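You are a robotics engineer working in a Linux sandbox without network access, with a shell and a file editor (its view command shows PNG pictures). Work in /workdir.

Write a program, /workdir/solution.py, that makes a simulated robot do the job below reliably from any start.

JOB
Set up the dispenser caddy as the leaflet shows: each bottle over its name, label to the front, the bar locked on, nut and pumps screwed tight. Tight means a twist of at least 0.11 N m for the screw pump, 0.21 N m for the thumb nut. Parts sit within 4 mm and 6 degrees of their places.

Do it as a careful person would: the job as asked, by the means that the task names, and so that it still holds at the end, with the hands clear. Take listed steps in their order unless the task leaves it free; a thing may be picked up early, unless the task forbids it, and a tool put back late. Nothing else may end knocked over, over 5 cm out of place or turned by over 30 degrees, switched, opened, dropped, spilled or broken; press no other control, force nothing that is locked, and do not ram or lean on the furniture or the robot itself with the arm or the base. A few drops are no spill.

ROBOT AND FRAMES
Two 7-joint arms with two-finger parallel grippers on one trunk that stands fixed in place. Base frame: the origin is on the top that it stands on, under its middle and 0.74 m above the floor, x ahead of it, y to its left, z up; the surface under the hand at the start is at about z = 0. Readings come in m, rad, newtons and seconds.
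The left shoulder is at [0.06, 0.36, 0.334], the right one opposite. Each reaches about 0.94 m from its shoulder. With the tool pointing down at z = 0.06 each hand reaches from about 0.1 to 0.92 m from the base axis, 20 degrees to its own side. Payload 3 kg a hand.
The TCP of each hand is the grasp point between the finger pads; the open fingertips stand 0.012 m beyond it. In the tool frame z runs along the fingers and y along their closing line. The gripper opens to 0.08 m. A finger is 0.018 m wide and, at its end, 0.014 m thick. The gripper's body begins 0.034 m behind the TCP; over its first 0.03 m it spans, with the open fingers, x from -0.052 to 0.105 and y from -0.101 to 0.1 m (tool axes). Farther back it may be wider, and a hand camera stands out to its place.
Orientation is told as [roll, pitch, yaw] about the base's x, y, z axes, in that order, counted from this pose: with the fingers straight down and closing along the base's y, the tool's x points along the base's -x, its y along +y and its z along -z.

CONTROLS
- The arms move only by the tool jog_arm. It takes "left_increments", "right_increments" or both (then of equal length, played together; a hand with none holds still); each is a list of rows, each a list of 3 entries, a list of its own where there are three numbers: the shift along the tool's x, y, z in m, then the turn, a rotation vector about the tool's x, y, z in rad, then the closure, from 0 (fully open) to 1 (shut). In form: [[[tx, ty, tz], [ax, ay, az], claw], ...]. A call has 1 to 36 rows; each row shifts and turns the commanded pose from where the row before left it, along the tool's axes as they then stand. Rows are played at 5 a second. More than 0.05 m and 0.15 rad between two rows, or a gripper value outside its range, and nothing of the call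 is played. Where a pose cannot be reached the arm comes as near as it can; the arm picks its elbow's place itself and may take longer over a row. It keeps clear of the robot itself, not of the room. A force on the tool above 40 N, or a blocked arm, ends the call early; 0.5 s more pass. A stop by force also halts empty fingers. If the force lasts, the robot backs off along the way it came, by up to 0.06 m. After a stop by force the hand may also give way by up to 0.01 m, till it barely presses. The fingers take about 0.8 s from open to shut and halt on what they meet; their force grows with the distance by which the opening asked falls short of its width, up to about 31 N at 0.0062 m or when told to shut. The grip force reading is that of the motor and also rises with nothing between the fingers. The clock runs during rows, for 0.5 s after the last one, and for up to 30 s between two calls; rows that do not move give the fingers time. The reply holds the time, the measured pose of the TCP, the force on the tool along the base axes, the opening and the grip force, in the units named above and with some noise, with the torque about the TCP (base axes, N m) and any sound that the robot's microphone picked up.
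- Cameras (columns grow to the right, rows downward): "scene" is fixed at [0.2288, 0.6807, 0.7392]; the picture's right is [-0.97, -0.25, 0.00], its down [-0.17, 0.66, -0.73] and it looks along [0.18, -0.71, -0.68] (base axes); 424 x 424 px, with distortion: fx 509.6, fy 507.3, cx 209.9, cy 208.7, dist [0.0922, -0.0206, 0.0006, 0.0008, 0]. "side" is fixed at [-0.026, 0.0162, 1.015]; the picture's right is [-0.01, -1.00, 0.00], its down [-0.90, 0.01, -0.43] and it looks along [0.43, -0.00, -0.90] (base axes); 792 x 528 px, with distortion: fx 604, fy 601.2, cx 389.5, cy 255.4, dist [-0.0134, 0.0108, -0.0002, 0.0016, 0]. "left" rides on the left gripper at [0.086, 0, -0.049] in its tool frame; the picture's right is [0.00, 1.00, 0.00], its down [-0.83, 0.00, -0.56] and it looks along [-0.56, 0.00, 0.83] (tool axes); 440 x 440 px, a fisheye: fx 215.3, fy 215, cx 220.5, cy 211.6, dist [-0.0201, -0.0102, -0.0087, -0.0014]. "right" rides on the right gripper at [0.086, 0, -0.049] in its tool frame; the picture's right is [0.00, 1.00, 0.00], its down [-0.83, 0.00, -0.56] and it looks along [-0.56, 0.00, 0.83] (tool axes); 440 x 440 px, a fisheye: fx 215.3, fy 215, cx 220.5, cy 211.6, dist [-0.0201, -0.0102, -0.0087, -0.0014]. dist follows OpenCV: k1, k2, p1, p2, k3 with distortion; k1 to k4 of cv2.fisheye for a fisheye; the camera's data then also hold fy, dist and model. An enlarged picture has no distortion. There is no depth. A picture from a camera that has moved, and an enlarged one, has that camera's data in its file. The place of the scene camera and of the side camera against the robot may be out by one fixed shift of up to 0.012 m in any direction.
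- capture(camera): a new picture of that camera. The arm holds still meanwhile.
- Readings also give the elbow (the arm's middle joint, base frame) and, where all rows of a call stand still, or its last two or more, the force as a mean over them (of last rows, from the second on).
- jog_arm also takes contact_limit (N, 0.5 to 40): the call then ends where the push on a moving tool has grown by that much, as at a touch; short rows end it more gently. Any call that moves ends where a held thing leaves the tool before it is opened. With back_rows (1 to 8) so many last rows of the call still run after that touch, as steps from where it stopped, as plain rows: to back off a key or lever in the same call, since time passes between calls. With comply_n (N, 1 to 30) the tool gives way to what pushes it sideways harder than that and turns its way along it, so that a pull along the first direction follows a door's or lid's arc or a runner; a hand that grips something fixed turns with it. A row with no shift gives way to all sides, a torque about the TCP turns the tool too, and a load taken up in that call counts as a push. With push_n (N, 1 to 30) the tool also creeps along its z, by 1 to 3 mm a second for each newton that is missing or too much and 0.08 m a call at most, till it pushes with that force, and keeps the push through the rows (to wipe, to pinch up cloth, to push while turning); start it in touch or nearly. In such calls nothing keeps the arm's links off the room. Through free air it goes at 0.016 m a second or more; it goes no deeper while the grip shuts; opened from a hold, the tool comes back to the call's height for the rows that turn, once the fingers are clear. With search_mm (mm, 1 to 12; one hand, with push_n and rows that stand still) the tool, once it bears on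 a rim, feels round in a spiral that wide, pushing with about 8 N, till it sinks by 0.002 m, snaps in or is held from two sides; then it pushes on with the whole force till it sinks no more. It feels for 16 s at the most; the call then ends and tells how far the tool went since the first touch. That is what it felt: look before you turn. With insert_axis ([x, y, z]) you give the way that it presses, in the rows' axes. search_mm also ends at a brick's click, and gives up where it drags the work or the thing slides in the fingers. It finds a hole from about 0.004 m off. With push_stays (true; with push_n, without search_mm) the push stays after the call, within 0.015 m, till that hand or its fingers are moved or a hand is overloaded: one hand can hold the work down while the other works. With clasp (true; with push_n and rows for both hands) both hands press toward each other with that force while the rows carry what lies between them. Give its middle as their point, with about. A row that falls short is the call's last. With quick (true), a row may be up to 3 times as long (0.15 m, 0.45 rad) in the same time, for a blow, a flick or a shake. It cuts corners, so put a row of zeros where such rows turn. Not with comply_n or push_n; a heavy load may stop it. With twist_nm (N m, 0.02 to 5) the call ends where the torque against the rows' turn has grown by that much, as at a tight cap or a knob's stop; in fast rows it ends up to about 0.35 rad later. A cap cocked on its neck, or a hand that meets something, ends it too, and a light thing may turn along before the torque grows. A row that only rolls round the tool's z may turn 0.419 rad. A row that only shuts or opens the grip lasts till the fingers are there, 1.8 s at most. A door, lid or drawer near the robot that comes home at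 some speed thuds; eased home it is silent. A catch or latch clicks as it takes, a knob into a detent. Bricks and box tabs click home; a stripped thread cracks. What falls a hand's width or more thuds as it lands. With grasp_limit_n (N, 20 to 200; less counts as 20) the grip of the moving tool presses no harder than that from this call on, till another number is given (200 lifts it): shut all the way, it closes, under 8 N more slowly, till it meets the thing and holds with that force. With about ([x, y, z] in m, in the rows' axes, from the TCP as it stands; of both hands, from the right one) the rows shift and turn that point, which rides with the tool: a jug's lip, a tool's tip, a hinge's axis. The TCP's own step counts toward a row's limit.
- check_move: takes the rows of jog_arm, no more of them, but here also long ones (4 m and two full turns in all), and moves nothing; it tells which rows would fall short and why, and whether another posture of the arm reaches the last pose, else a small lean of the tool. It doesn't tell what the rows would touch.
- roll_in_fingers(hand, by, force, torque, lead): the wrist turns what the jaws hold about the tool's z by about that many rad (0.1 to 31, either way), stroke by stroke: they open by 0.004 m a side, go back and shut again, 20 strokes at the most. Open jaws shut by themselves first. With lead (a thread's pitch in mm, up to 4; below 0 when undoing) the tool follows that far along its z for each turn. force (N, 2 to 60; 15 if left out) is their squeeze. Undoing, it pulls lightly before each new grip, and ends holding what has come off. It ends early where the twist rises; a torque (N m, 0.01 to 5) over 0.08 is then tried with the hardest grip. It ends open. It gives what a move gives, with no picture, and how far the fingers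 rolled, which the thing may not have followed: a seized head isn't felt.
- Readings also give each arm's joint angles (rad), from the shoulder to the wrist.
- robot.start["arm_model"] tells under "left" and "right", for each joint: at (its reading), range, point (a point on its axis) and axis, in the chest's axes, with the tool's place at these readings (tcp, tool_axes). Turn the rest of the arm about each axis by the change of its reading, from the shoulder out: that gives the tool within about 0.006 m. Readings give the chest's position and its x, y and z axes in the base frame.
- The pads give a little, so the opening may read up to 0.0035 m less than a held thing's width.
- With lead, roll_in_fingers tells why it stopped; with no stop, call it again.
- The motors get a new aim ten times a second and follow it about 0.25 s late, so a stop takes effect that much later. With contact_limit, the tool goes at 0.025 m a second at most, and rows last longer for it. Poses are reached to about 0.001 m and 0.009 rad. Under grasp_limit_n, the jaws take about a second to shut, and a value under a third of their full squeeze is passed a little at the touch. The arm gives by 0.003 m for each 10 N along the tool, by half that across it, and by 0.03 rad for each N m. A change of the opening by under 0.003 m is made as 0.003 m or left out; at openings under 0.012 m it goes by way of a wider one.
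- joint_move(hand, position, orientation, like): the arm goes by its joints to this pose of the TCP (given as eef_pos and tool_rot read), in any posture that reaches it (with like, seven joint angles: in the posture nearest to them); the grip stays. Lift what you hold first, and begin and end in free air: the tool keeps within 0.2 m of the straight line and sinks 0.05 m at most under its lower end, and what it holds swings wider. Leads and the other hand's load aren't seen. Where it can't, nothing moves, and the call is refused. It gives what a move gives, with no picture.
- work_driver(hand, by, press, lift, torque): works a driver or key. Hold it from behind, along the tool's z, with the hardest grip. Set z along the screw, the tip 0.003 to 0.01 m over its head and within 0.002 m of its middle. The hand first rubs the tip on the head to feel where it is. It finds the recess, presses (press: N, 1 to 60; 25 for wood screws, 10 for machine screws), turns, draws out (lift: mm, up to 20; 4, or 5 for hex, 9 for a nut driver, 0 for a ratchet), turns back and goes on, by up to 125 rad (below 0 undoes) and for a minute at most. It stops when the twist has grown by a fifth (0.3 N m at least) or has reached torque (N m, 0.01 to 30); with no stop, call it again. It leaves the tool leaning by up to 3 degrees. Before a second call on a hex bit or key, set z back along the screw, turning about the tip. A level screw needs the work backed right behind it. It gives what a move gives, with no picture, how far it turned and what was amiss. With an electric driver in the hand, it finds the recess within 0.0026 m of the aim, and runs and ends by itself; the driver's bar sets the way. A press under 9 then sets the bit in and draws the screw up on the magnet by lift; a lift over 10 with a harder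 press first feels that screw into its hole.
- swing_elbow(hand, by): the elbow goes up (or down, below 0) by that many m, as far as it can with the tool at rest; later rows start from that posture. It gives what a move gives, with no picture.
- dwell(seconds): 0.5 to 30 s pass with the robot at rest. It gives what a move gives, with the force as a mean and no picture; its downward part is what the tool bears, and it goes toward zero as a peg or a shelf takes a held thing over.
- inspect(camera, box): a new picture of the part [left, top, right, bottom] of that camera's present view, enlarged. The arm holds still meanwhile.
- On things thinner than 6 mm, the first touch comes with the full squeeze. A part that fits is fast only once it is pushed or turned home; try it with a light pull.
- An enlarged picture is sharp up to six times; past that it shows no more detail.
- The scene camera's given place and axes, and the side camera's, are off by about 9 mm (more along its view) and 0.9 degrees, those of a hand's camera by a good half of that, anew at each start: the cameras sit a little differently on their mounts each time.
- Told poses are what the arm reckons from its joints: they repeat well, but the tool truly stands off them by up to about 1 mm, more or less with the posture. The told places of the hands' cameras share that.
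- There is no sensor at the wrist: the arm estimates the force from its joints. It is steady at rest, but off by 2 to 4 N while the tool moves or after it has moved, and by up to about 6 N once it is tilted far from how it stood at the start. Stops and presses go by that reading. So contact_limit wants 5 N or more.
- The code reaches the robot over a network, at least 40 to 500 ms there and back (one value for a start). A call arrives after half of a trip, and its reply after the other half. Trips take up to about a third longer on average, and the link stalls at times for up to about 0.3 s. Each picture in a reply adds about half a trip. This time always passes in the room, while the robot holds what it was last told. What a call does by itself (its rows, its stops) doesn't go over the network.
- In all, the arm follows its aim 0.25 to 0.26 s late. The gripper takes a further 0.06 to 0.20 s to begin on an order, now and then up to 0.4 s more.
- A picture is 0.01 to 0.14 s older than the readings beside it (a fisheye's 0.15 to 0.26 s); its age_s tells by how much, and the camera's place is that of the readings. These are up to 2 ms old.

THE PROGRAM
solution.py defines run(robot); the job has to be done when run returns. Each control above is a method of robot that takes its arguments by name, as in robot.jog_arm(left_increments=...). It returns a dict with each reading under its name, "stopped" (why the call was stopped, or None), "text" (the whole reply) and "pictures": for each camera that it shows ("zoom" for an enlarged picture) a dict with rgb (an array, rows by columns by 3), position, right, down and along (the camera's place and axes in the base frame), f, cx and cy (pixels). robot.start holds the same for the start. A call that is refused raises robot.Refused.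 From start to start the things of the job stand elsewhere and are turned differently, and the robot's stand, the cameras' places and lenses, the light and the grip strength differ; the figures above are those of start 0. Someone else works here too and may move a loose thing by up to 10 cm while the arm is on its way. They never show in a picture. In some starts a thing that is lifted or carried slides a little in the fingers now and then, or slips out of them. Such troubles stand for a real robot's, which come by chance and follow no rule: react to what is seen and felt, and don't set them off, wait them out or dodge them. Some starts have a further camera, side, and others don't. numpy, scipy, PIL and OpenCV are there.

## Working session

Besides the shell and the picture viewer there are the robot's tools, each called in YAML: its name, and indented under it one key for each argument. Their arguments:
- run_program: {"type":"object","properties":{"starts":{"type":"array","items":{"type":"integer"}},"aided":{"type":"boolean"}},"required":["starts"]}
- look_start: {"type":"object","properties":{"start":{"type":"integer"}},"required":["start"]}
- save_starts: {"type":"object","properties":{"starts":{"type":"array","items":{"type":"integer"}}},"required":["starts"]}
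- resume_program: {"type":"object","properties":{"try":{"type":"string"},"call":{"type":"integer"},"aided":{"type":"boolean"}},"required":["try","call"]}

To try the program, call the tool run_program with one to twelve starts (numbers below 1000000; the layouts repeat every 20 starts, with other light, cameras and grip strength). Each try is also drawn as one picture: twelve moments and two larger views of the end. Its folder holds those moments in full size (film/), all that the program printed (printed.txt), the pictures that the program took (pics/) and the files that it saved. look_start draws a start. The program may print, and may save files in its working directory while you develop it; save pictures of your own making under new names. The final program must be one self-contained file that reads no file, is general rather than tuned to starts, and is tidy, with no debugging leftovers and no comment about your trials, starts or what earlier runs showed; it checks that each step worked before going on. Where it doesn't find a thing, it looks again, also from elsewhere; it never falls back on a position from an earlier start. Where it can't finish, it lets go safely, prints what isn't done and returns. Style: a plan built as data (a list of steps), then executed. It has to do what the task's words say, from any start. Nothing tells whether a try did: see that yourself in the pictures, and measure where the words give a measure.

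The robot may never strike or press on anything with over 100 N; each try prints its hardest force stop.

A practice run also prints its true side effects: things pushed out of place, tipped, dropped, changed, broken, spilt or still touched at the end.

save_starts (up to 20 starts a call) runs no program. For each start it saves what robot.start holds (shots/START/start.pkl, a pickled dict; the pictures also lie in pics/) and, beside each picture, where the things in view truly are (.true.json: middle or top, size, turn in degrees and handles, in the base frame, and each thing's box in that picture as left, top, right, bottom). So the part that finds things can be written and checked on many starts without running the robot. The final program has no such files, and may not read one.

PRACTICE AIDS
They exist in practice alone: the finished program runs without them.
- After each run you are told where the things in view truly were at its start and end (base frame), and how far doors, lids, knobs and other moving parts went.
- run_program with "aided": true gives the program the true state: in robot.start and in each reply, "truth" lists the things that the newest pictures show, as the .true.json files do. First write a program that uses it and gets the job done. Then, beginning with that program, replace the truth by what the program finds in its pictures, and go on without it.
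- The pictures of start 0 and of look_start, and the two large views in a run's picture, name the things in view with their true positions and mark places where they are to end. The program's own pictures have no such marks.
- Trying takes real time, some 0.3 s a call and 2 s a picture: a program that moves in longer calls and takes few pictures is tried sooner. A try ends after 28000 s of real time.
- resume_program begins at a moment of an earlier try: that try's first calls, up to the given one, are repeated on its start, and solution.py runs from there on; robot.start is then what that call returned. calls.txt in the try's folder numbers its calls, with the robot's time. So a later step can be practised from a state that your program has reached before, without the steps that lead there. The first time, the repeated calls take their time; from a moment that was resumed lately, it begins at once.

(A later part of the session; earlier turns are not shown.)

```bash
cd /workdir && cat src/g_job.py
```

```text
# ----------------------------------------------------------------- the job

SURVEY = [('left', 0.42), ('left', 0.13), ('right', -0.38), ('right', -0.12)]
NOOKS = [(0.15, 0.15), (0.15, -0.15), (0.5, -0.4), (0.5, 0.45), (0.15, 0.6), (0.2, -0.52)]
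NUDGES = [0 * Z] + [radius * compass(angle + 150 * radius) for radius in (0.0018, 0.0035) for angle in angles(6)]
NUT_TORQUE = 0.28
COLLAR_TURN = 12.62


class Job:
    def __init__(self, robot):
        self.rig = Rig(robot)
        self.arms, self.busy = list(self.rig.arms.values()), None
        self.leaflet, self.rest = Item(leaflet_shape(), name='leaflet', twins=[spin(HALF * Z)]), Thing(rest_shape())
        self.caddy = Item(caddy_shape(), name='caddy', twins=[spin(HALF * Z)])
        self.stand = Item(stand_shape(), name='pump stand')
        self.bottles = {name: make_bottle(name, colour) for name, colour in zip(POCKETS, ('brown', 'green', 'white'))}
        self.bar, self.nut, self.pumps = make_bar(), make_nut(), [make_pump() for _ in POCKETS]
        self.items = [self.leaflet, self.caddy, self.stand, *self.bottles.values(), self.bar, *self.pumps, self.nut]
        self.scene = Scene(robot_body() + self.items + [self.rest])
        self.pockets = {name: Place(frame((x, 0, POCKET_FLOOR)), self.caddy, (0.13, 0.026)) for name, x in POCKETS.items()}
        self.bar_seat = Place(frame((BAR_MIDDLE, 0, POST_TOP)), self.caddy, (0.05, 0.032), aside=0.06)
        self.studs = [Place(standing((POST, 0, NUT_LOOSE), yaw), self.caddy, (0.04, 0.016), 0.0025) for yaw in angles(4)]
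        self.necks = {name: Place(frame((COLLAR_LOOSE - POCKET_FLOOR) * Z), bottle, (TUBE + 0.03, 0.018), 0.0025)
                      for name, bottle in self.bottles.items()}
        self.holes = [Place(standing((x, 0, STAND_TOP), yaw), self.stand, (TUBE + 0.025, TUBE + 0.008), 0.04)
                      for x in STAND_HOLES for yaw in angles(12)]
        self.screwed = dict.fromkeys(POCKETS, 0.0)

    # moving about

    def travel(self, arm, goal):
        route = arm.route(arm.pose, goal, Room(self.scene), arm.opening)
        if not route:
            arm.go([shifted(arm.pose, max(0.3 - arm.pose[2, 3], 0) * Z)], contact_limit=14)
            route = arm.route(arm.pose, goal, Room(self.scene), arm.opening)
        if not route:
            raise Trouble(f'there is no clear way for the {arm.side} arm')
        arm.travel(route)

    def park(self, arm):
        if separation(arm.pose, PARKING[arm.side])[0] > 0.02:
            self.travel(arm, PARKING[arm.side])

    def use(self, arm):
        """Clear the way for one arm."""
        self.busy = arm
        self.park(arm.other)

    def let_go(self, arm):
        arm.held = None
        arm.grip(min(arm.opening + FINGER_ROOM, FULL_OPENING))
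        arm.move([backed(arm.pose)], SLOW, contact_limit=12)

    # looking

    def guesses(self, item):
        """The poses that a part has in the places made for it."""
        places = []
        if item in self.pumps:
            places = self.holes + [replace(neck, offset=neck.offset @ standing(-depth * Z, yaw))
                                   for neck in self.necks.values() for depth in (0, 0.003, 0.006) for yaw in angles(8)]
        elif item is self.nut:
            places = [replace(self.studs[0], offset=frame((POST, 0, z))) for z in (NUT_LOOSE, BAR_TOP)]
        elif item is self.bar:
            places = [self.bar_seat]
        elif item.sides:
            places = self.pockets.values()
        return [place.pose for place in places if place.anchor.pose is not None]

    def find(self, item, views, former):
        known = [] if former is None else [former]
        fit = locate(item, known + self.guesses(item), views, self.scene.without(item))
        if fit.fair:
            item.pose = min((fit.pose @ turn for turn in item.same),
                            key=lambda pose: 9 * tilt_of(pose) + sum(separation(pose, old)[1] for old in known))
            if item is self.bar and abs(item.pose[2, 3] - REST_TOP) < 0.004:
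                self.rest.pose = item.pose @ frame((0.005, 0, -REST_TOP))

    def confirm(self, item, views, slack):
        """Whether views bear out an item's pose, or at least don't speak against it; it follows them beyond a slack."""
        others = self.scene.without(item)
        fit = settle(item.shape, item.pose, views, others, RESTING)
        if fit.present and np.dot(separation(fit.pose, item.pose), (1, item.shape.radius)) > slack:
            item.pose = fit.pose
        return fit.present or Evidence(item.shape, item.middle, views, others).support(item.pose) > -0.1

    def take_stock(self, views, items, slack, anew=None):
        """Check some items against views, and look anew for those that are not where they were."""
        doubtful = {item: item.pose for item in items
                    if item is anew or item.pose is None or not self.confirm(item, views, slack)}
        for item in doubtful:
            item.pose = None
        for item, former in doubtful.items():
            self.find(item, views, former)

    def overview(self):
        views = []
        for side, y in SURVEY:
            arm = self.rig.arms[side]
            self.use(arm)
            self.travel(arm, frame((0.4, y, 0.36), rotation(0.5 * Y) @ DOWN))
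            arm.open()
            views.append(arm.look())
        return views

    def look_round(self, item, views, arms):
        """A close view of an item from a side that the views so far leave out."""
        points, outward = marks_on(item)
        others, room = self.scene.without(item).things, Room(self.scene)

        @lru_cache(None)
        def sight(eye):
            clear = unhidden(np.array(eye), points, others)
            return clear, clear & (np.sum(unit(eye - points) * outward, 1) > 0.37)

        fresh = ~np.any([sight(tuple(view.eye))[1] for view in views] + [np.zeros(len(points), bool)], 0)
        options = [(cost + arm.strain(pose) + (2 if views else 0.4) * (arm is not self.busy) - 2 * sight(eye)[0].mean()
                    - 8 * (sight(eye)[1] & fresh).mean() + sum(np.linalg.norm(eye - v.eye) < 0.1 for v in views), arm, pose)
                   for cost, eye, pose in viewpoints(item.middle) for arm in arms]
        for cost, arm, pose in sorted(options, key=lambda option: option[0]):
            if cost < np.inf and pose[2, 3] > 0.15 and room.clearance(arm, [pose], FULL_OPENING) > 0.025:
                self.use(arm)
                route = arm.route(arm.pose, pose, room, FULL_OPENING)
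                if route and arm.reaches(pose):
                    arm.travel(route)
                    arm.open()
                    return arm.look(item.corners)
        raise Trouble(f'there is no way to look at the {item.name}')

    def search(self, item):
        """Look for a missing item behind other things and in the corners of the table."""
        hides = [thing.middle for thing in (self.stand, self.caddy) if thing.pose is not None]
        for spot in hides + [np.r_[nook, 0.03] for nook in NOOKS]:
            nook, views = Item(Shape([box(0.1, 0.1, 0.03)]), frame(spot), 'table'), []
            for _ in range(2):
                views.append(self.look_round(nook, views, self.arms))
            self.find(item, views, None)
            if item.pose is not None:
                return
        raise Trouble(f'the {item.name} is nowhere to be seen')

    def examine(self, item):
        """Place an item and its neighbours from close by, and find the label of a bottle."""
        if item.pose is None:
            self.search(item)
        views = []
        for _ in range(6):
            views.append(self.look_round(item, views, self.arms))
            if len(views) > 1:
                centre = item.middle
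                near = [other for other in self.items if other.pose is None
                        or other.shape.distance(apply(inverse(other.pose), centre)) < 0.1]
                self.take_stock(views, near, 0.001, item)
                if item.pose is None:
                    raise Trouble(f'the {item.name} is not where it was')
                if np.linalg.norm(item.middle - centre) > 0.025:
                    views = []
                elif item.sides != 4 or read_label(item, views, self.scene.without(item)) or len(views) > 3:
                    return
        raise Trouble(f'the {item.name} cannot be made out')

    def refit(self, item, view, play, leeway=0.012):
        """Bring an item's pose up to date with one more view."""
        fit = settle(item.shape, item.pose, [view], self.scene.without(item), play)
        if not fit.present or np.linalg.norm(fit.pose[:3, 3] - item.pose[:3, 3]) > leeway:
            raise Trouble(f'the {item.name} is not where it was')
        item.pose = fit.pose

    # taking and putting

    def waiting_places(self, part, goals):
        """Where a part can be put down to be gripped afresh for its goals: first upright, then lying."""
        room = Room(self.scene.without(part))
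        spots = [standing(spot, yaw) for spot in free_spots(room, part.shape.radius + 0.01) for yaw in angles(12)]
        upright = [Place(spot) for spot in spots]
        if part in self.pumps:
            upright = [hole for hole in self.holes if room.gap(Thing(part.shape, shifted(hole.pose, 0.005 * Z))) > -0.001]
        flat = [Place(spot @ rest @ same) for spot in spots[::2] for rest in part.rests for same in part.same
                if abs(rest[2, 2]) < 0.5]
        final = [(arm.strain(goal.pose @ grasp), arm, grasp, goal) for goal in goals for arm in self.arms
                 for (_, grasp), *_ in holds_on(part, goal.pose) if grasp[2, 2] < -0.8]
        final = [(cost + cramp(hand_fits(arm, goal.pose @ grasp, part.opening(grasp), room)), arm, grasp)
                 for cost, arm, grasp, goal in sorted(final, key=lambda option: option[0])[:40]]
        slanted = [(0, arm, frame(part.spots[0], rotation(side * Z) @ rotation(lean * Y) @ DOWN))
                   for arm in self.arms for side in angles(part.sides) for lean in (-TURN / 8, TURN / 8)]
        for places, onward in ((upright, final), (flat, slanted)):
            for place in places:
                hands = [(cost, arm, place.pose @ grasp) for cost, arm, grasp in onward if cost < np.inf]
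                place.cost = min([cost + arm.strain(hand) for cost, arm, hand in hands
                                  if abs(hand[2, 1]) < 0.3 and hand[2, 0] > -0.3] + [30])
        return [upright, flat]

    def plan_pick(self, part, levels):
        """Arm, grasp, route and way out for taking a part so that it can go to a place of the earliest level."""
        room, rest = Room(self.scene), Room(self.scene.without(part))
        holds, ways = holds_on(part, part.pose), list(itertools.islice(ways_out(part, rest), 5))
        starts = [(arm.strain(part.pose @ group[0][1]) + 0.2 * (arm is not self.busy), arm, i)
                  for arm in self.arms for i, group in enumerate(holds)]

        @lru_cache(None)
        def leaving(arm, i, k):
            grasp = holds[i][k][1]
            hand = part.pose @ grasp
            cost = cramp(hand_fits(arm, hand, part.opening(grasp), room))
            for way in ways if cost < np.inf and arm.posture(hand) is not None else ():
                poses = along_path([shifted(hand, offset) for offset in [0 * Z] + way], 0.012, 1)
                if rest.clearance(arm, poses, part.width(grasp)) > SNUG:
                    return cost, way, arm.route(arm.pose, backed(hand), room, part.opening(grasp))
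            return np.inf, None, None

        def variants(cost, arm, i, place):
            for k, (extra, grasp) in enumerate(holds[i]):
                tight, way, route = leaving(arm, i, k)
                if route:
                    tight += cramp(hand_fits(arm, place.pose @ grasp, part.opening(grasp), rest))
                    yield cost + extra + tight, arm, grasp, route, way, place
                    if tight == 0:
                        return

        for places in levels:
            options = [(cost + arm.strain(place.pose @ holds[i][0][1]) + place.cost, arm, i, place)
                       for cost, arm, i in starts if cost < np.inf for place in places]
            for _, arm, grasp, route, way, place in itertools.islice(cheapest_first(options, variants), 40):
                lifted = shifted(part.pose @ grasp, way[-1])
                if way_to_place(arm, part, grasp, lifted, place, rest):
                    self.use(arm)
                    if arm.reaches(part.pose @ grasp, lifted, place.pose @ grasp):
                        return arm, grasp, way
        raise Trouble(f'there is no way to take the {part.name} and put it down')

    def take(self, arm, part, grasp, play=RESTING, force=200):
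        """Go to a part, make sure of it with a last look and shut the fingers on it."""
        arm.grip(part.opening(grasp))
        self.travel(arm, backed(part.pose @ grasp))
        self.refit(part, arm.look(part.corners), play)
        hand = part.pose @ grasp
        if not arm.move([backed(hand, STANDOFF - 0.005), backed(hand, 0.01), hand], SLOW, contact_limit=12):
            arm.trim(hand)
        if separation(arm.pose, hand)[0] > 0.003:
            raise Trouble(f'the fingers met something on their way to the {part.name}')
        arm.grip(0, force)
        if abs(arm.opening - part.width(grasp)) > 0.004:
            raise Trouble(f'the fingers did not close on the {part.name}')
        arm.held, arm.grasp = part, inverse(part.pose) @ arm.pose

    def take_aim(self, arm, place, anchor_in_view):
        """See how the held part sits in the fingers and where its place is."""
        part = arm.held
        view = arm.look(np.vstack([part.corners, apply(place.pose, part.spots[:1])]))
        play = freedom((0.003, 0.0005, 0.003), (0.008, 0.08, 0.008), arm.pose[:3, :3])
        if part.sides > 4 and part.width(arm.grasp) == part.girth:
            play[3:, 5] = 0.12 * part.pose[:3, 2]
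        self.refit(part, view, play, 0.04)
        arm.grasp = inverse(part.pose) @ arm.pose
        if place.anchor and anchor_in_view:
            self.refit(place.anchor, view, 0.4 * RESTING)

    def set_down(self, arm, place):
        """Lower the held part from the entrance of a place until it sits there; returns whether it does."""
        part, room = arm.held, Room(self.scene.without(arm.held))

        def hand(offset):
            return shifted(place.pose, offset) @ arm.grasp

        for height in place.stops[1:] + place.stops[-1:]:
            self.take_aim(arm, place, not place.aside or arm.pose[2, 3] > hand(place.stops[-1] * Z)[2, 3] + 0.005)
            if hand_fits(arm, hand(0 * Z), part.opening(arm.grasp), room) < SNUG / 2:
                return False
            level = hand((part.pose[2, 3] - place.pose[2, 3]) * Z)
            arm.go([level, level, hand(height * Z)], SLOW, contact_limit=10)
        for nudge in NUDGES if place.anchor else NUDGES[:1]:
            above = hand(nudge + place.stops[-1] * Z)
            arm.go([above], SLOW)
            arm.trim(above)
            arm.move([hand(nudge - 0.003 * Z)], GENTLE, contact_limit=7)
            if part.pose[2, 3] < place.pose[2, 3] + place.slack:
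                return True
            arm.go([shifted(arm.pose, (above[2, 3] - arm.pose[2, 3]) * Z)], SLOW)
            self.take_aim(arm, place, not place.aside)
        return False

    def deliver(self, arm, levels):
        """Put the held part into a place of the earliest level that will have it."""
        part, failed = arm.held, []
        while len(failed) < 3:
            room = Room(self.scene.without(part))
            places = [place for level in levels for place in sorted(level, key=lambda p: arm.strain(p.pose @ arm.grasp) + p.cost)
                      if arm.strain(place.pose @ arm.grasp) < np.inf
                      and all(separation(place.pose, other.pose)[0] > 0.001 for other in failed)]
            routes = ((place, way_to_place(arm, part, arm.grasp, arm.pose, place, room)) for place in places)
            place, route = next(((place, route) for place, route in routes
                                 if route and arm.reaches(place.pose @ arm.grasp)), (None, None))
            if not place:
                break
            arm.travel(route)
            if self.set_down(arm, place):
                return self.let_go(arm)
            arm.go([shifted(arm.pose, (place.stops[0] + place.pose[2, 3] - part.pose[2, 3]) * Z)], SLOW)
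            failed.append(place)
        raise Trouble(f'the {part.name} cannot be put down')

    def bring(self, choose, places):
        """Move a part until it is seen to sit in one of some places; returns it."""
        for _ in range(6):
            part = choose()
            self.examine(part)
            if part is not choose():
                continue
            if any(place.holds(part) for place in places):
                return part
            part.tries += 1
            levels = [places] + self.waiting_places(part, places)
            arm, grasp, way_out = self.plan_pick(part, levels)
            self.take(arm, part, grasp)
            arm.go([shifted(arm.pose, offset) for offset in way_out], SLOW, contact_limit=14)
            self.deliver(arm, levels)
            part.tries = 0
        raise Trouble(f'the {part.name} does not stay in its place')

    # screwing

    def turn(self, part, sides, angle, pitch):
        """Grip a screw part from above and turn it in by up to an angle; returns the arm and the angle."""
        room, upright = Room(self.scene.without(part)), standing(part.pose[:3, 3], heading(part.pose[:3, 0]))
        part.pose = upright
        for sweep in (angle, 0.7 * angle, 0.4 * angle):
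            options = []
            for arm, side in itertools.product(self.arms, sides):
                grasp = frame(part.spots[0], rotation(side * Z) @ DOWN)
                poses = [upright @ grasp @ spin(share * sweep * Z) for share in np.linspace(0, 1, 12)]
                options.append((max(map(arm.strain, poses)) + 0.5 * (arm is not self.busy), arm, grasp, poses))
            for cost, arm, grasp, poses in sorted(options, key=lambda option: option[0]):
                if cost < np.inf and room.clearance(arm, poses, part.opening(grasp)) > SNUG:
                    self.use(arm)
                    route = arm.route(arm.pose, backed(poses[0]), Room(self.scene), part.opening(grasp))
                    if route and arm.reaches(poses[0], poses[-1]):
                        self.take(arm, part, grasp, freedom((0.002, 0.002, 0.001), (0, 0, 0.15)), 20)
                        start = arm.pose @ frame(0.0008 * Z)
                        arm.go([start @ standing(a * pitch / TURN * Z, a) for a in np.linspace(0, sweep, 12)], BRISK)
                        return arm, sweep
        raise Trouble(f'there is no room to turn the {part.name}')

    # the steps

    def get_bearings(self):
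        for arm in self.arms:
            arm.go([shifted(arm.pose, max(0.43 - arm.pose[2, 3], 0) * Z)])
        views = self.overview()
        self.scene.find_sides(views)
        self.take_stock(views, self.items, 0)
        if self.caddy.pose is None or self.leaflet.pose is None:
            raise Trouble('the caddy or the leaflet is not in sight')
        self.scene.back = max(thing.corners[:, 0].max() for thing in (self.caddy, self.leaflet))
        for arm in self.arms[::-1]:
            close = []
            for _ in range(4):
                close.append(self.look_round(self.caddy, close, [arm]))
            if calibrate(arm.mount, self.caddy, close, Scene(robot_body() + [self.leaflet])) > 0.003:
                raise Trouble(f'the views of the {arm.side} camera do not agree')
        self.scene.find_sides(views)
        for item in self.items:
            if item is not self.caddy:
                item.pose = None
        self.take_stock(views, self.items, 0.004)

    def seat_bottle(self, name):
        self.bring(lambda: self.bottles[name], [self.pockets[name]])

    def seat_bar(self):
        self.bring(lambda: self.bar, [self.bar_seat])

    def screw_nut(self):
        self.bring(lambda: self.nut, self.studs)
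        arm, sweep = self.turn(self.nut, angles(12), 2.1, NUT_PITCH)
        axes, stops, arm.held = arm.pose[:3, :3], 0, None
        for _ in range(6):
            reply = self.rig.call('roll_in_fingers', hand=arm.side, by=0.8 if stops else 21, force=15,
                                  torque=NUT_TORQUE, lead=1000 * NUT_PITCH)
            stops = stops + 1 if 'rose to the torque' in reply['text'] else 0
            arm.grip(self.nut.girth + FINGER_ROOM)
            if stops == 2:
                break
            arm.go([frame(arm.pose[:3, 3], axes)])
        arm.move([backed(arm.pose)], SLOW, contact_limit=12)
        self.examine(self.nut)
        if stops < 2 or not self.studs[0].holds(self.nut) or self.nut.pose[2, 3] > BAR_TOP + 0.002:
            raise Trouble('the nut is not tight on the bar')

    def pump_for(self, name):
        """The pump on a bottle, or else the handiest of those that are on none."""
        def order(pump):
            if pump.pose is None:
                return 1, 9
            on = [other for other, neck in self.necks.items() if separation(neck.pose, pump.pose)[0] < 0.015]
            if on:
                return 0 if name in on else 2, 0
            return 1, pump.tries + round(tilt_of(pump.pose), 1) + 0.01 * self.pumps.index(pump)
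        return min(self.pumps, key=order)

    def screw_pump(self, name):
        """Turn a pump in, stroke by stroke, until it stays behind in fingers that squeeze with 20 N."""
        pump = self.bring(lambda: self.pump_for(name), [self.necks[name]])
        for _ in range(14):
            angle = np.clip(COLLAR_TURN + 0.5 - self.screwed[name], 0.6, HALF)
            arm, sweep = self.turn(pump, (QUARTER, -QUARTER), angle, COLLAR_PITCH)
            expected = pump.pose
            self.let_go(arm)
            self.refit(pump, arm.look(pump.corners), freedom((0.002, 0.002, 0.001), (0, 0, 0.3)))
            lag = wrap(heading(pump.pose[:3, 0]) - heading(expected[:3, 0]))
            self.screwed[name] += sweep - lag
            if lag > 0.2 and pump.pose[2, 3] < COLLAR_TIGHT + 0.002:
                return
        raise Trouble(f'the pump of the {name} does not come tight')

    def check_all(self):
        for arm in self.arms:
            self.park(arm)

    def recover(self):
        """Put down what is held, take the hands out of the way and see where everything is now."""
        self.release()
        self.take_stock(self.overview(), self.items, 0.004)

    def release(self):
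        for arm in self.arms:
            part = arm.held
            if part and any(place.holds(part) for place in [*self.necks.values(), *self.studs]):
                self.let_go(arm)
            elif part:
                try:
                    arm.go([shifted(arm.pose, 0.02 * Z)], SLOW, contact_limit=14)
                    self.deliver(arm, self.waiting_places(part, []))
                except Trouble:
                    arm.held = None
                    if arm.opening > 0.003:
                        arm.move([shifted(arm.pose, -arm.pose[2, 3] * Z)], SLOW, contact_limit=7)
                    self.let_go(arm)
            elif arm.pose[2, 3] < 0.15:
                self.let_go(arm)


@dataclass
class Step:
    """What to do, and for which bottles; among these the order is free."""
    task: str
    action: object
    names: tuple = ((),)


EACH_BOTTLE = [(name,) for name in POCKETS]
PLAN = [
    Step('find the things on the table', Job.get_bearings),
    Step('stand the {} over its name, label to the front', Job.seat_bottle, EACH_BOTTLE),
    Step('lay the bar over the necks and the stud', Job.seat_bar),
    Step('screw the nut tight', Job.screw_nut),
    Step('screw a pump tight on the {}', Job.screw_pump, EACH_BOTTLE),
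    Step('check the finished caddy', Job.check_all),
]
ATTEMPTS = 5


def carry_out(job, step):
    """Do a step, with fresh attempts after trouble; returns the tasks that are left undone."""
    waiting, troubled = list(step.names), False
    for _ in range(ATTEMPTS + 2 * len(waiting)):
        try:
            if troubled:
                job.recover()
            step.action(job, *waiting[0])
            print('done:', step.task.format(*waiting.pop(0)))
            troubled = False
        except Trouble as trouble:
            print('trouble:', trouble)
            waiting, troubled = waiting[1:] + waiting[:1], True
        if not waiting:
            break
    return [step.task.format(*names) for names in waiting]


def run(robot):
    job, undone = Job(robot), []
    for step in PLAN:
        undone += [step.task.format(*names) for names in step.names] if undone else carry_out(job, step)
    try:
        job.release()
        for arm in job.arms:
            job.park(arm)
    except Trouble as trouble:
        print('trouble:', trouble)
    for task in undone:
        print('NOT DONE:', task)
```

```bash
cd /workdir && cat src/c_vision.py
```

```text
# ---------------------------------------------------------------- pictures

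# Each material is a line through colours: red and blue against green, and brightness,
# all as logarithms and counted from the colour of the table.
PALETTE = {
    'table': [(0.01, -0.02, -0.8), (0, 0, -0.2), (-0.01, 0.015, 0.25)],
    'dark': [(-0.03, 0.10, -1.9), (-0.045, 0.13, -0.6)],
    'white': [(-0.04, 0.07, -0.3), (-0.06, 0.10, 0.1), (-0.09, 0.16, 0.45)],
    'green': [(-0.2, -0.1, -0.9), (-0.5, -0.1, -1.2), (-0.3, 0.04, -0.55), (-0.19, 0.15, 0.0)],
    'brown': [(0.3, -0.2, -1.9), (0.42, -0.45, -1.2), (0.27, -0.15, -0.75), (0.18, 0.02, -0.5), (0.04, 0.14, -0.05)],
    'wood': [(0.11, -0.08, -0.1), (0.17, -0.22, -0.55), (0.16, -0.27, -1.1)],
    'brass': [(0.16, -0.62, -0.9), (0.08, -0.42, -0.3), (0.03, -0.33, 0.35), (-0.1, -0.15, 0.6), (-0.12, 0.15, 0.85)],
}
COLOUR_SPREAD = np.array([0.035, 0.045, 0.2], np.float32)
TABLE_POINTS = np.array([(x, y, 0) for x in np.arange(0.12, 0.5, 0.008) for y in np.arange(-0.52, 0.62, 0.008)])


def classify(colours):
    """For each material, how likely each colour belongs to it."""
    colours, distances = colours / COLOUR_SPREAD, []
    for line in PALETTE.values():
        line, pieces = np.array(line, np.float32) / COLOUR_SPREAD, []
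        for a, b in zip(line, line[1:]):
            share = np.clip((colours - a) @ (b - a) / ((b - a) @ (b - a)), 0, 1)
            pieces.append(np.linalg.norm(colours - a - share[..., None] * (b - a), axis=-1))
        distances.append(np.min(pieces, 0))
    odds = np.exp(-2 * (distances - np.min(distances, 0)))
    likely = dict(zip(PALETTE, odds / odds.sum(0)))
    likely['brown'] = likely['brown'] + 0.8 * likely['wood']
    likely['pale'] = likely['white'] + 0.87 * likely['table']
    likely['print'] = 1 - likely['table']
    return likely


def sample(image, pixels):
    pixels = pixels.astype(np.float32)
    return cv2.remap(image, pixels[..., 0], pixels[..., 1], cv2.INTER_LINEAR, borderMode=cv2.BORDER_REPLICATE)


class Mount:
    """How a camera truly sits against its told pose."""

    def __init__(self):
        self.error = np.eye(4)


class View:
    """A picture with its camera. Screens are parts of the robot in its way; detail is an enlarged part of it."""

    def __init__(self, picture, mount, screens):
        self.rgb = np.asarray(picture['rgb'], np.float32)
        axes = np.c_[picture['right'], picture['down'], picture['along']]
        self.told = frame(picture['position'], Rotation.from_matrix(axes).as_matrix())
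        self.focal = np.array([picture['f'], picture.get('fy', picture['f'])], float)
        self.centre = np.array([picture['cx'], picture['cy']], float)
        self.size = np.array(self.rgb.shape[1::-1])
        self.fisheye = picture['dist'] if picture.get('model') == 'fisheye' else None
        self.mount, self.screens, self.detail = mount, screens, None

    @property
    def pose(self):
        return self.told @ self.mount.error

    @property
    def eye(self):
        return self.pose[:3, 3]

    @cached_property
    def smooth(self):
        return cv2.GaussianBlur(np.log(self.rgb + 30), (0, 0), 0.7)

    @cached_property
    def materials(self):
        logs = np.log(cv2.GaussianBlur(self.rgb, (0, 0), 0.7) + 6)
        colours = np.dstack([logs[..., 0] - logs[..., 1], logs[..., 2] - logs[..., 1], logs.mean(2)])
        table = sample(colours, self.project(TABLE_POINTS[self.sees(TABLE_POINTS)])[None])[0]
        alike = np.abs(table[:, :2] - np.median(table[:, :2], 0)).sum(1)
        return classify(colours - np.median(table[alike <= np.median(alike)], 0))

    def pixels(self, local):
        """Pixels of points in the camera's frame."""
        off = np.hypot(local[..., 0], local[..., 1]) + 1e-12
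        if self.fisheye is None:
            bent = off / np.maximum(local[..., 2], 1e-4)
        else:
            angle = np.minimum(np.arctan2(off, local[..., 2]), 1.3)
            bent = angle * (1 + sum(k * angle ** (2 * i + 2) for i, k in enumerate(self.fisheye)))
        return self.centre + self.focal * local[..., :2] * (bent / off)[..., None]

    def project(self, points):
        return self.pixels(apply(inverse(self.pose), points))

    def shows(self, pixels):
        inside = ((pixels >= 3) & (pixels <= self.size - 4)).all(-1)
        if self.fisheye is not None:
            inside &= np.linalg.norm(pixels - self.centre, axis=-1) < self.size[0] / 2 - 5
        return inside

    def sees(self, points, things=()):
        """Which points are in the picture and behind neither these things nor the robot."""
        return (self.shows(self.project(points)) & unhidden(self.eye, points, things)
                & unhidden(self.eye, points, self.screens, 0.001))


# ------------------------------------------------------------- silhouettes


class Window:
    """A small pinhole picture of a ball of space: what each pixel gains if a new thing explains it.

    A pixel gains 1 where it has the new thing's colour and nothing known accounts for that, and
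    loses 1 where it shows the table or a known thing that the new thing would have to hide.
    """

    def __init__(self, view, scene, colours, centre=None, radius=np.inf, size=112):
        axes, half = view.pose[:3, :3], 1.55
        distance = 0.4 if centre is None else np.linalg.norm(centre - view.eye)
        if distance > 1.3 * radius:
            forward = unit(centre - view.eye)
            right = unit(np.cross(axes[:, 1], forward))
            axes, half = np.c_[right, np.cross(forward, right), forward], radius / np.sqrt(distance ** 2 - radius ** 2)
        self.pose, self.size, self.focal = frame(view.eye, axes), size, size / 2 / half
        line = (np.arange(size) - (size - 1) / 2) / self.focal
        local = unit(np.dstack(np.meshgrid(line, line) + (np.ones((size, size)),)))
        self.rays = local @ axes.T
        pixels = view.pixels(self.rays @ view.pose[:3, :3])
        seen = {name: sample(image, pixels) for name, image in view.materials.items()}
        explained, depth = self.explain(seen, scene, view.screens)
        inside = np.clip((view.size[0] / 2 - 5 - np.linalg.norm(pixels - view.centre, axis=-1)) / 25, 0, 1)
        inside[[0, -1]] = inside[:, [0, -1]] = 0
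        self.fresh = (np.dstack([seen[colour] for colour in colours]) - explained[..., None]) * inside[..., None]
        area = (local[..., 2:] ** 3 * 0.3 * distance / self.focal ** 2).astype(np.float32)
        self.gain, self.area = (self.fresh * area).astype(np.float32), area * inside[..., None]
        self.limit = np.where(self.fresh > 0, np.inf, depth[..., None]).astype(np.float32)

    def explain(self, seen, scene, screens):
        """How well the known scene accounts for each pixel, and the depth of the thing that does."""
        eye, rays = self.pose[:3, 3], self.rays.reshape(-1, 3)
        ground = eye - rays * eye[2] / np.minimum(rays[:, 2:], -1e-3)
        explained = np.where(scene.on_table(ground), seen['table'].ravel(), 1.0)
        depth = np.full(len(rays), np.inf)
        for thing in scene.things + screens:
            own_eye, own_rays = apply(inverse(thing.pose), eye), rays @ thing.pose[:3, :3]
            for solid in thing.shape.solids:
                entry = solid.entry(own_eye, own_rays, 0.001 if solid.colour else 0.002)
                hit = entry < np.inf
                fits = seen[solid.colour].ravel()[hit] if solid.colour not in (None, 'print') else 1.0
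                explained[hit] = np.maximum(explained[hit], fits)
                depth[hit] = np.minimum(depth[hit], entry[hit])
        return explained.reshape(self.size, -1), depth.reshape(self.size, -1)

    def project(self, points):
        local = apply(inverse(self.pose), points)
        return (self.size - 1) / 2 + self.focal * local[..., :2] / np.maximum(local[..., 2:], 0.004)

    def paint(self, shape, pose):
        """The shape's silhouette as far as known things do not hide it, one layer for each of its colours."""
        eye, patches = apply(inverse(pose), self.pose[:3, 3]), []
        for depth, solid in sorted(((np.linalg.norm(s.middle - eye), s) for s in shape.solids), key=lambda r: -r[0]):
            depth += 0.5 * solid.radius
            patches.append((solid.corners, solid.colour, depth))
            if solid.colour == 'pale':
                heights = solid.corners @ pose[2, :3]
                patches.append((solid.corners[heights > heights.max() - 0.006], 'white', depth))
        patches += [(hole, None, 0) for hole in shape.holes]
        pixels = (16 * self.project(apply(pose, np.vstack([patch[0] for patch in patches])))).astype(np.int32)
        canvas, first = np.zeros(self.gain.shape, np.float32), 0
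        for corners, colour, depth in patches:
            paint = [depth * (colour == layer) for layer in shape.colours]
            cv2.fillConvexPoly(canvas, cv2.convexHull(pixels[first:first + len(corners)]), paint, shift=4)
            first += len(corners)
        return (canvas > 0) & (canvas < self.limit)


class Evidence:
    """What some views say about a shape near a place."""

    def __init__(self, shape, centre, views, scene, reach=0.03):
        self.shape, self.centre = shape, centre
        size = 96 if shape.radius < 0.08 else 176
        self.windows = [Window(view, scene, shape.colours, centre, shape.radius + reach, size) for view in views]
        self.windows = [window for window in self.windows if window.area.any()]

    def score(self, pose):
        return sum(window.gain[window.paint(self.shape, pose)].sum() for window in self.windows)

    def support(self, pose):
        """From 1 where the silhouette's unhidden part has the right colour to -1 where it is plainly empty."""
        area = sum(window.area[window.paint(self.shape, pose).any(2)].sum() for window in self.windows)
        return self.score(pose) / (area + 5e-5)

    def climb(self, pose, freedom, rounds=14):
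        """Improve a pose by random steps that shrink; the columns of freedom span the first steps."""
        random, best = np.random.default_rng(0), self.score(pose)
        for scale in np.geomspace(1, 0.1, rounds):
            for step in scale * random.normal(size=(16, 6)) * (random.random((16, 6)) < 0.6) @ freedom.T:
                trial = nudged(pose, step, apply(pose, self.shape.middle))
                score = self.score(trial)
                if score > best:
                    pose, best = trial, score
        return best, pose


def seeds(shape, rests, views, scene, count=20000):
    """Promising poses: ways to rest (any way at all, if none are given) laid on pixels of the shape's colour."""
    random = np.random.default_rng(0)
    marks = [(point, shape.colours.index(solid.colour)) for solid in shape.solids for point in solid.skin(shape.spacing)]
    points, layers = map(np.array, zip(*[marks[i] for i in random.permutation(len(marks))[:48]]))
    windows = [Window(view, scene, shape.colours, size=400) for view in views]
    spots = [window.rays[(window.fresh[..., 0] > 0.5) & (window.rays[..., 2] < -0.2)] for window in windows]
    spots = np.vstack([np.c_[rays, np.tile(view.eye, (len(rays), 1))] for rays, view in zip(spots, views)])
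    if not len(spots):
        return []
    weight = -spots[:, 2] ** 3
    rays, eyes = np.split(spots[random.choice(len(spots), count, p=weight / weight.sum())], 2, axis=1)
    anchors = random.choice(points[layers == 0], count)
    if rests:
        ways = np.array(rests)[random.integers(len(rests), size=count)]
        axes = Rotation.from_rotvec(random.uniform(0, TURN, (count, 1)) * Z).as_matrix() @ ways[:, :3, :3]
        anchors = np.einsum('nij,nj->ni', axes, anchors)
        heights = anchors[:, 2] + ways[:, 2, 3]
    else:
        axes = Rotation.from_quat(random.normal(size=(count, 4))).as_matrix()
        anchors = np.einsum('nij,nj->ni', axes, anchors)
        heights = random.uniform(0, 0.14, count)
    origins = eyes + rays * ((heights - eyes[:, 2]) / rays[:, 2])[:, None] - anchors
    placed = np.einsum('nij,kj->nki', axes, points) + origins[:, None]
    score = np.where(scene.on_table(origins) & (placed[..., 2].min(1) > -0.004), 0.0, -np.inf)
    for window in windows:
        pixels = np.clip(window.project(placed).round().astype(int), 0, window.size - 1)
        spot = pixels[..., 1], pixels[..., 0], layers
        shown = np.linalg.norm(placed - window.pose[:3, 3], axis=2) + 0.01 < window.limit[spot]
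        score += (window.fresh[spot] * shown).mean(1)
    chosen = []
    for i in np.argsort(-score)[:600]:
        if score[i] > 0 and all(np.abs(placed[i] - placed[k]).max() > 0.006 + 0.15 * shape.radius for k in chosen):
            chosen.append(i)
    return [frame(origins[i], axes[i]) for i in chosen[:40]]


# ------------------------------------------------------------------- edges


def visible_edges(view, thing, scene):
    """The edges that a view shows: pixels, normals, which are outlines, and how a step of the thing moves them."""
    points, along, outline = thing.shape.edges(apply(inverse(thing.pose), view.eye))
    points, along = apply(thing.pose, points), along @ thing.pose[:3, :3].T
    keep = view.sees(points, scene.things) & (np.abs(np.sum(unit(points - view.eye) * along, 1)) < 0.96)
    points, pixels = points[keep], view.project(points[keep])
    normals = unit(view.project(points + 1e-4 * along[keep]) - pixels)[:, ::-1] * [-1, 1]
    slope = np.array([np.sum((view.project(points + 1e-6 * axis) - pixels) * normals, 1) for axis in np.eye(3)]).T / 1e-6
    return pixels, normals, outline[keep], np.c_[slope, np.cross(points - thing.middle, slope)]


def edges_across(view, pixels, normals, reach):
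    """For each half pixel along the normals: its offset, and the contrast where there is an edge."""
    offsets = np.arange(-reach - 1, reach + 1.25, 0.5)
    line = pixels[:, None] + offsets[None, :, None] * normals[:, None]
    tangents = (normals[:, ::-1] * [1, -1])[:, None]
    profile = np.mean([sample(view.smooth, line + k * tangents) for k in (-2, -1, 0, 1, 2)], 0)
    contrast = np.linalg.norm(profile[:, 2:] - profile[:, :-2], axis=2)
    before, here, after = contrast[:, :-2], contrast[:, 1:-1], contrast[:, 2:]
    exact = offsets[2:-2] + 0.25 * np.clip((after - before) / np.maximum(2 * here - before - after, 1e-6), -1, 1)
    return exact, np.where((here >= before) & (here > after), here, 0)


def clarity(contrast):
    return np.clip((contrast - 0.015) / 0.06, 0, 1)


def scan_edges(thing, views, scene, freedom):
    """Move a thing within its freedom to where the most of its outline lies near edges."""
    scans, reach = [], 40
    for view in views:
        pixels, normals, outline, jacobian = visible_edges(view, thing, scene)
        chosen = np.flatnonzero(outline)[::1 + outline.sum() // 150]
        if len(chosen) > 2:
            edges = clarity(edges_across(view, pixels[chosen], normals[chosen], reach)[1])
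            scans.append((edges.astype(np.float32), jacobian[chosen] @ freedom))
    random, best = np.random.default_rng(0), np.zeros((1, 6))
    for scale in (0.7, 0.4, 0.25, 0.15, 0.08) if scans else ():
        trials = np.vstack([best, best[random.integers(len(best), size=500)] + scale * random.normal(size=(500, 6))])
        trials, hits = trials * freedom.any(0), []
        for edges, jacobian in scans:
            spread = 1.2 + 0.5 * scale * np.median(np.linalg.norm(jacobian, axis=1))
            nearness = np.exp(-0.5 * (np.arange(-int(3 * spread), int(3 * spread) + 1) / spread) ** 2)
            near = np.minimum(cv2.filter2D(edges, -1, nearness[None], borderType=cv2.BORDER_CONSTANT), 1)
            near[:, [0, -1]] = 0
            columns = np.clip(2 * (trials @ jacobian.T + reach) + 0.5, 0, 4 * reach).astype(int)
            hits.append(near[np.arange(len(near)), columns])
        best = trials[np.argsort(0.03 * np.sum(trials ** 2, 1) - np.hstack(hits).mean(1))[:30]]
    thing.pose = nudged(thing.pose, freedom @ best[0], thing.middle)


def fit_edges(thing, views, scene, freedom):
    """Move a thing within its freedom onto the edges in the views.

    Returns the share of its outline that was found, and the information on its six coordinates.
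    """
    start, views = thing.pose, views + [view.detail for view in views if view.detail]
    scan_edges(thing, views, scene, freedom)
    for reach, crease_weight in ((3, 0), (2.5, 0.3), (2, 0.3), (2, 0.3)):
        information, pull, found = np.zeros((6, 6)), np.zeros(6), [np.zeros(3)]
        for view in views:
            pixels, normals, outline, jacobian = visible_edges(view, thing, scene)
            if len(pixels) > 2:
                offsets, contrast = edges_across(view, pixels, normals, reach)
                merit = contrast / (contrast + 0.1) * np.exp(-0.7 * (offsets / reach) ** 2)
                likeliest = np.arange(len(pixels)), merit.argmax(1)
                offset, clear = offsets[likeliest], clarity(contrast[likeliest])
                weight = clear * np.where(outline, 1, crease_weight) / (1 + (2 * offset / reach) ** 2) ** 2
                information += jacobian.T @ (jacobian * weight[:, None])
                pull += jacobian.T @ (weight * offset)
                found.append((clear * np.exp(-0.5 * (offset / 1.2) ** 2))[outline])
        drift = np.linalg.pinv(freedom) @ step_between(start, thing.pose, apply(start, thing.shape.middle))
        step = freedom @ np.linalg.solve(freedom.T @ information @ freedom + np.eye(6), freedom.T @ pull - drift)
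        thing.pose = nudged(thing.pose, step, thing.middle)
    return np.concatenate(found).mean(), information
```

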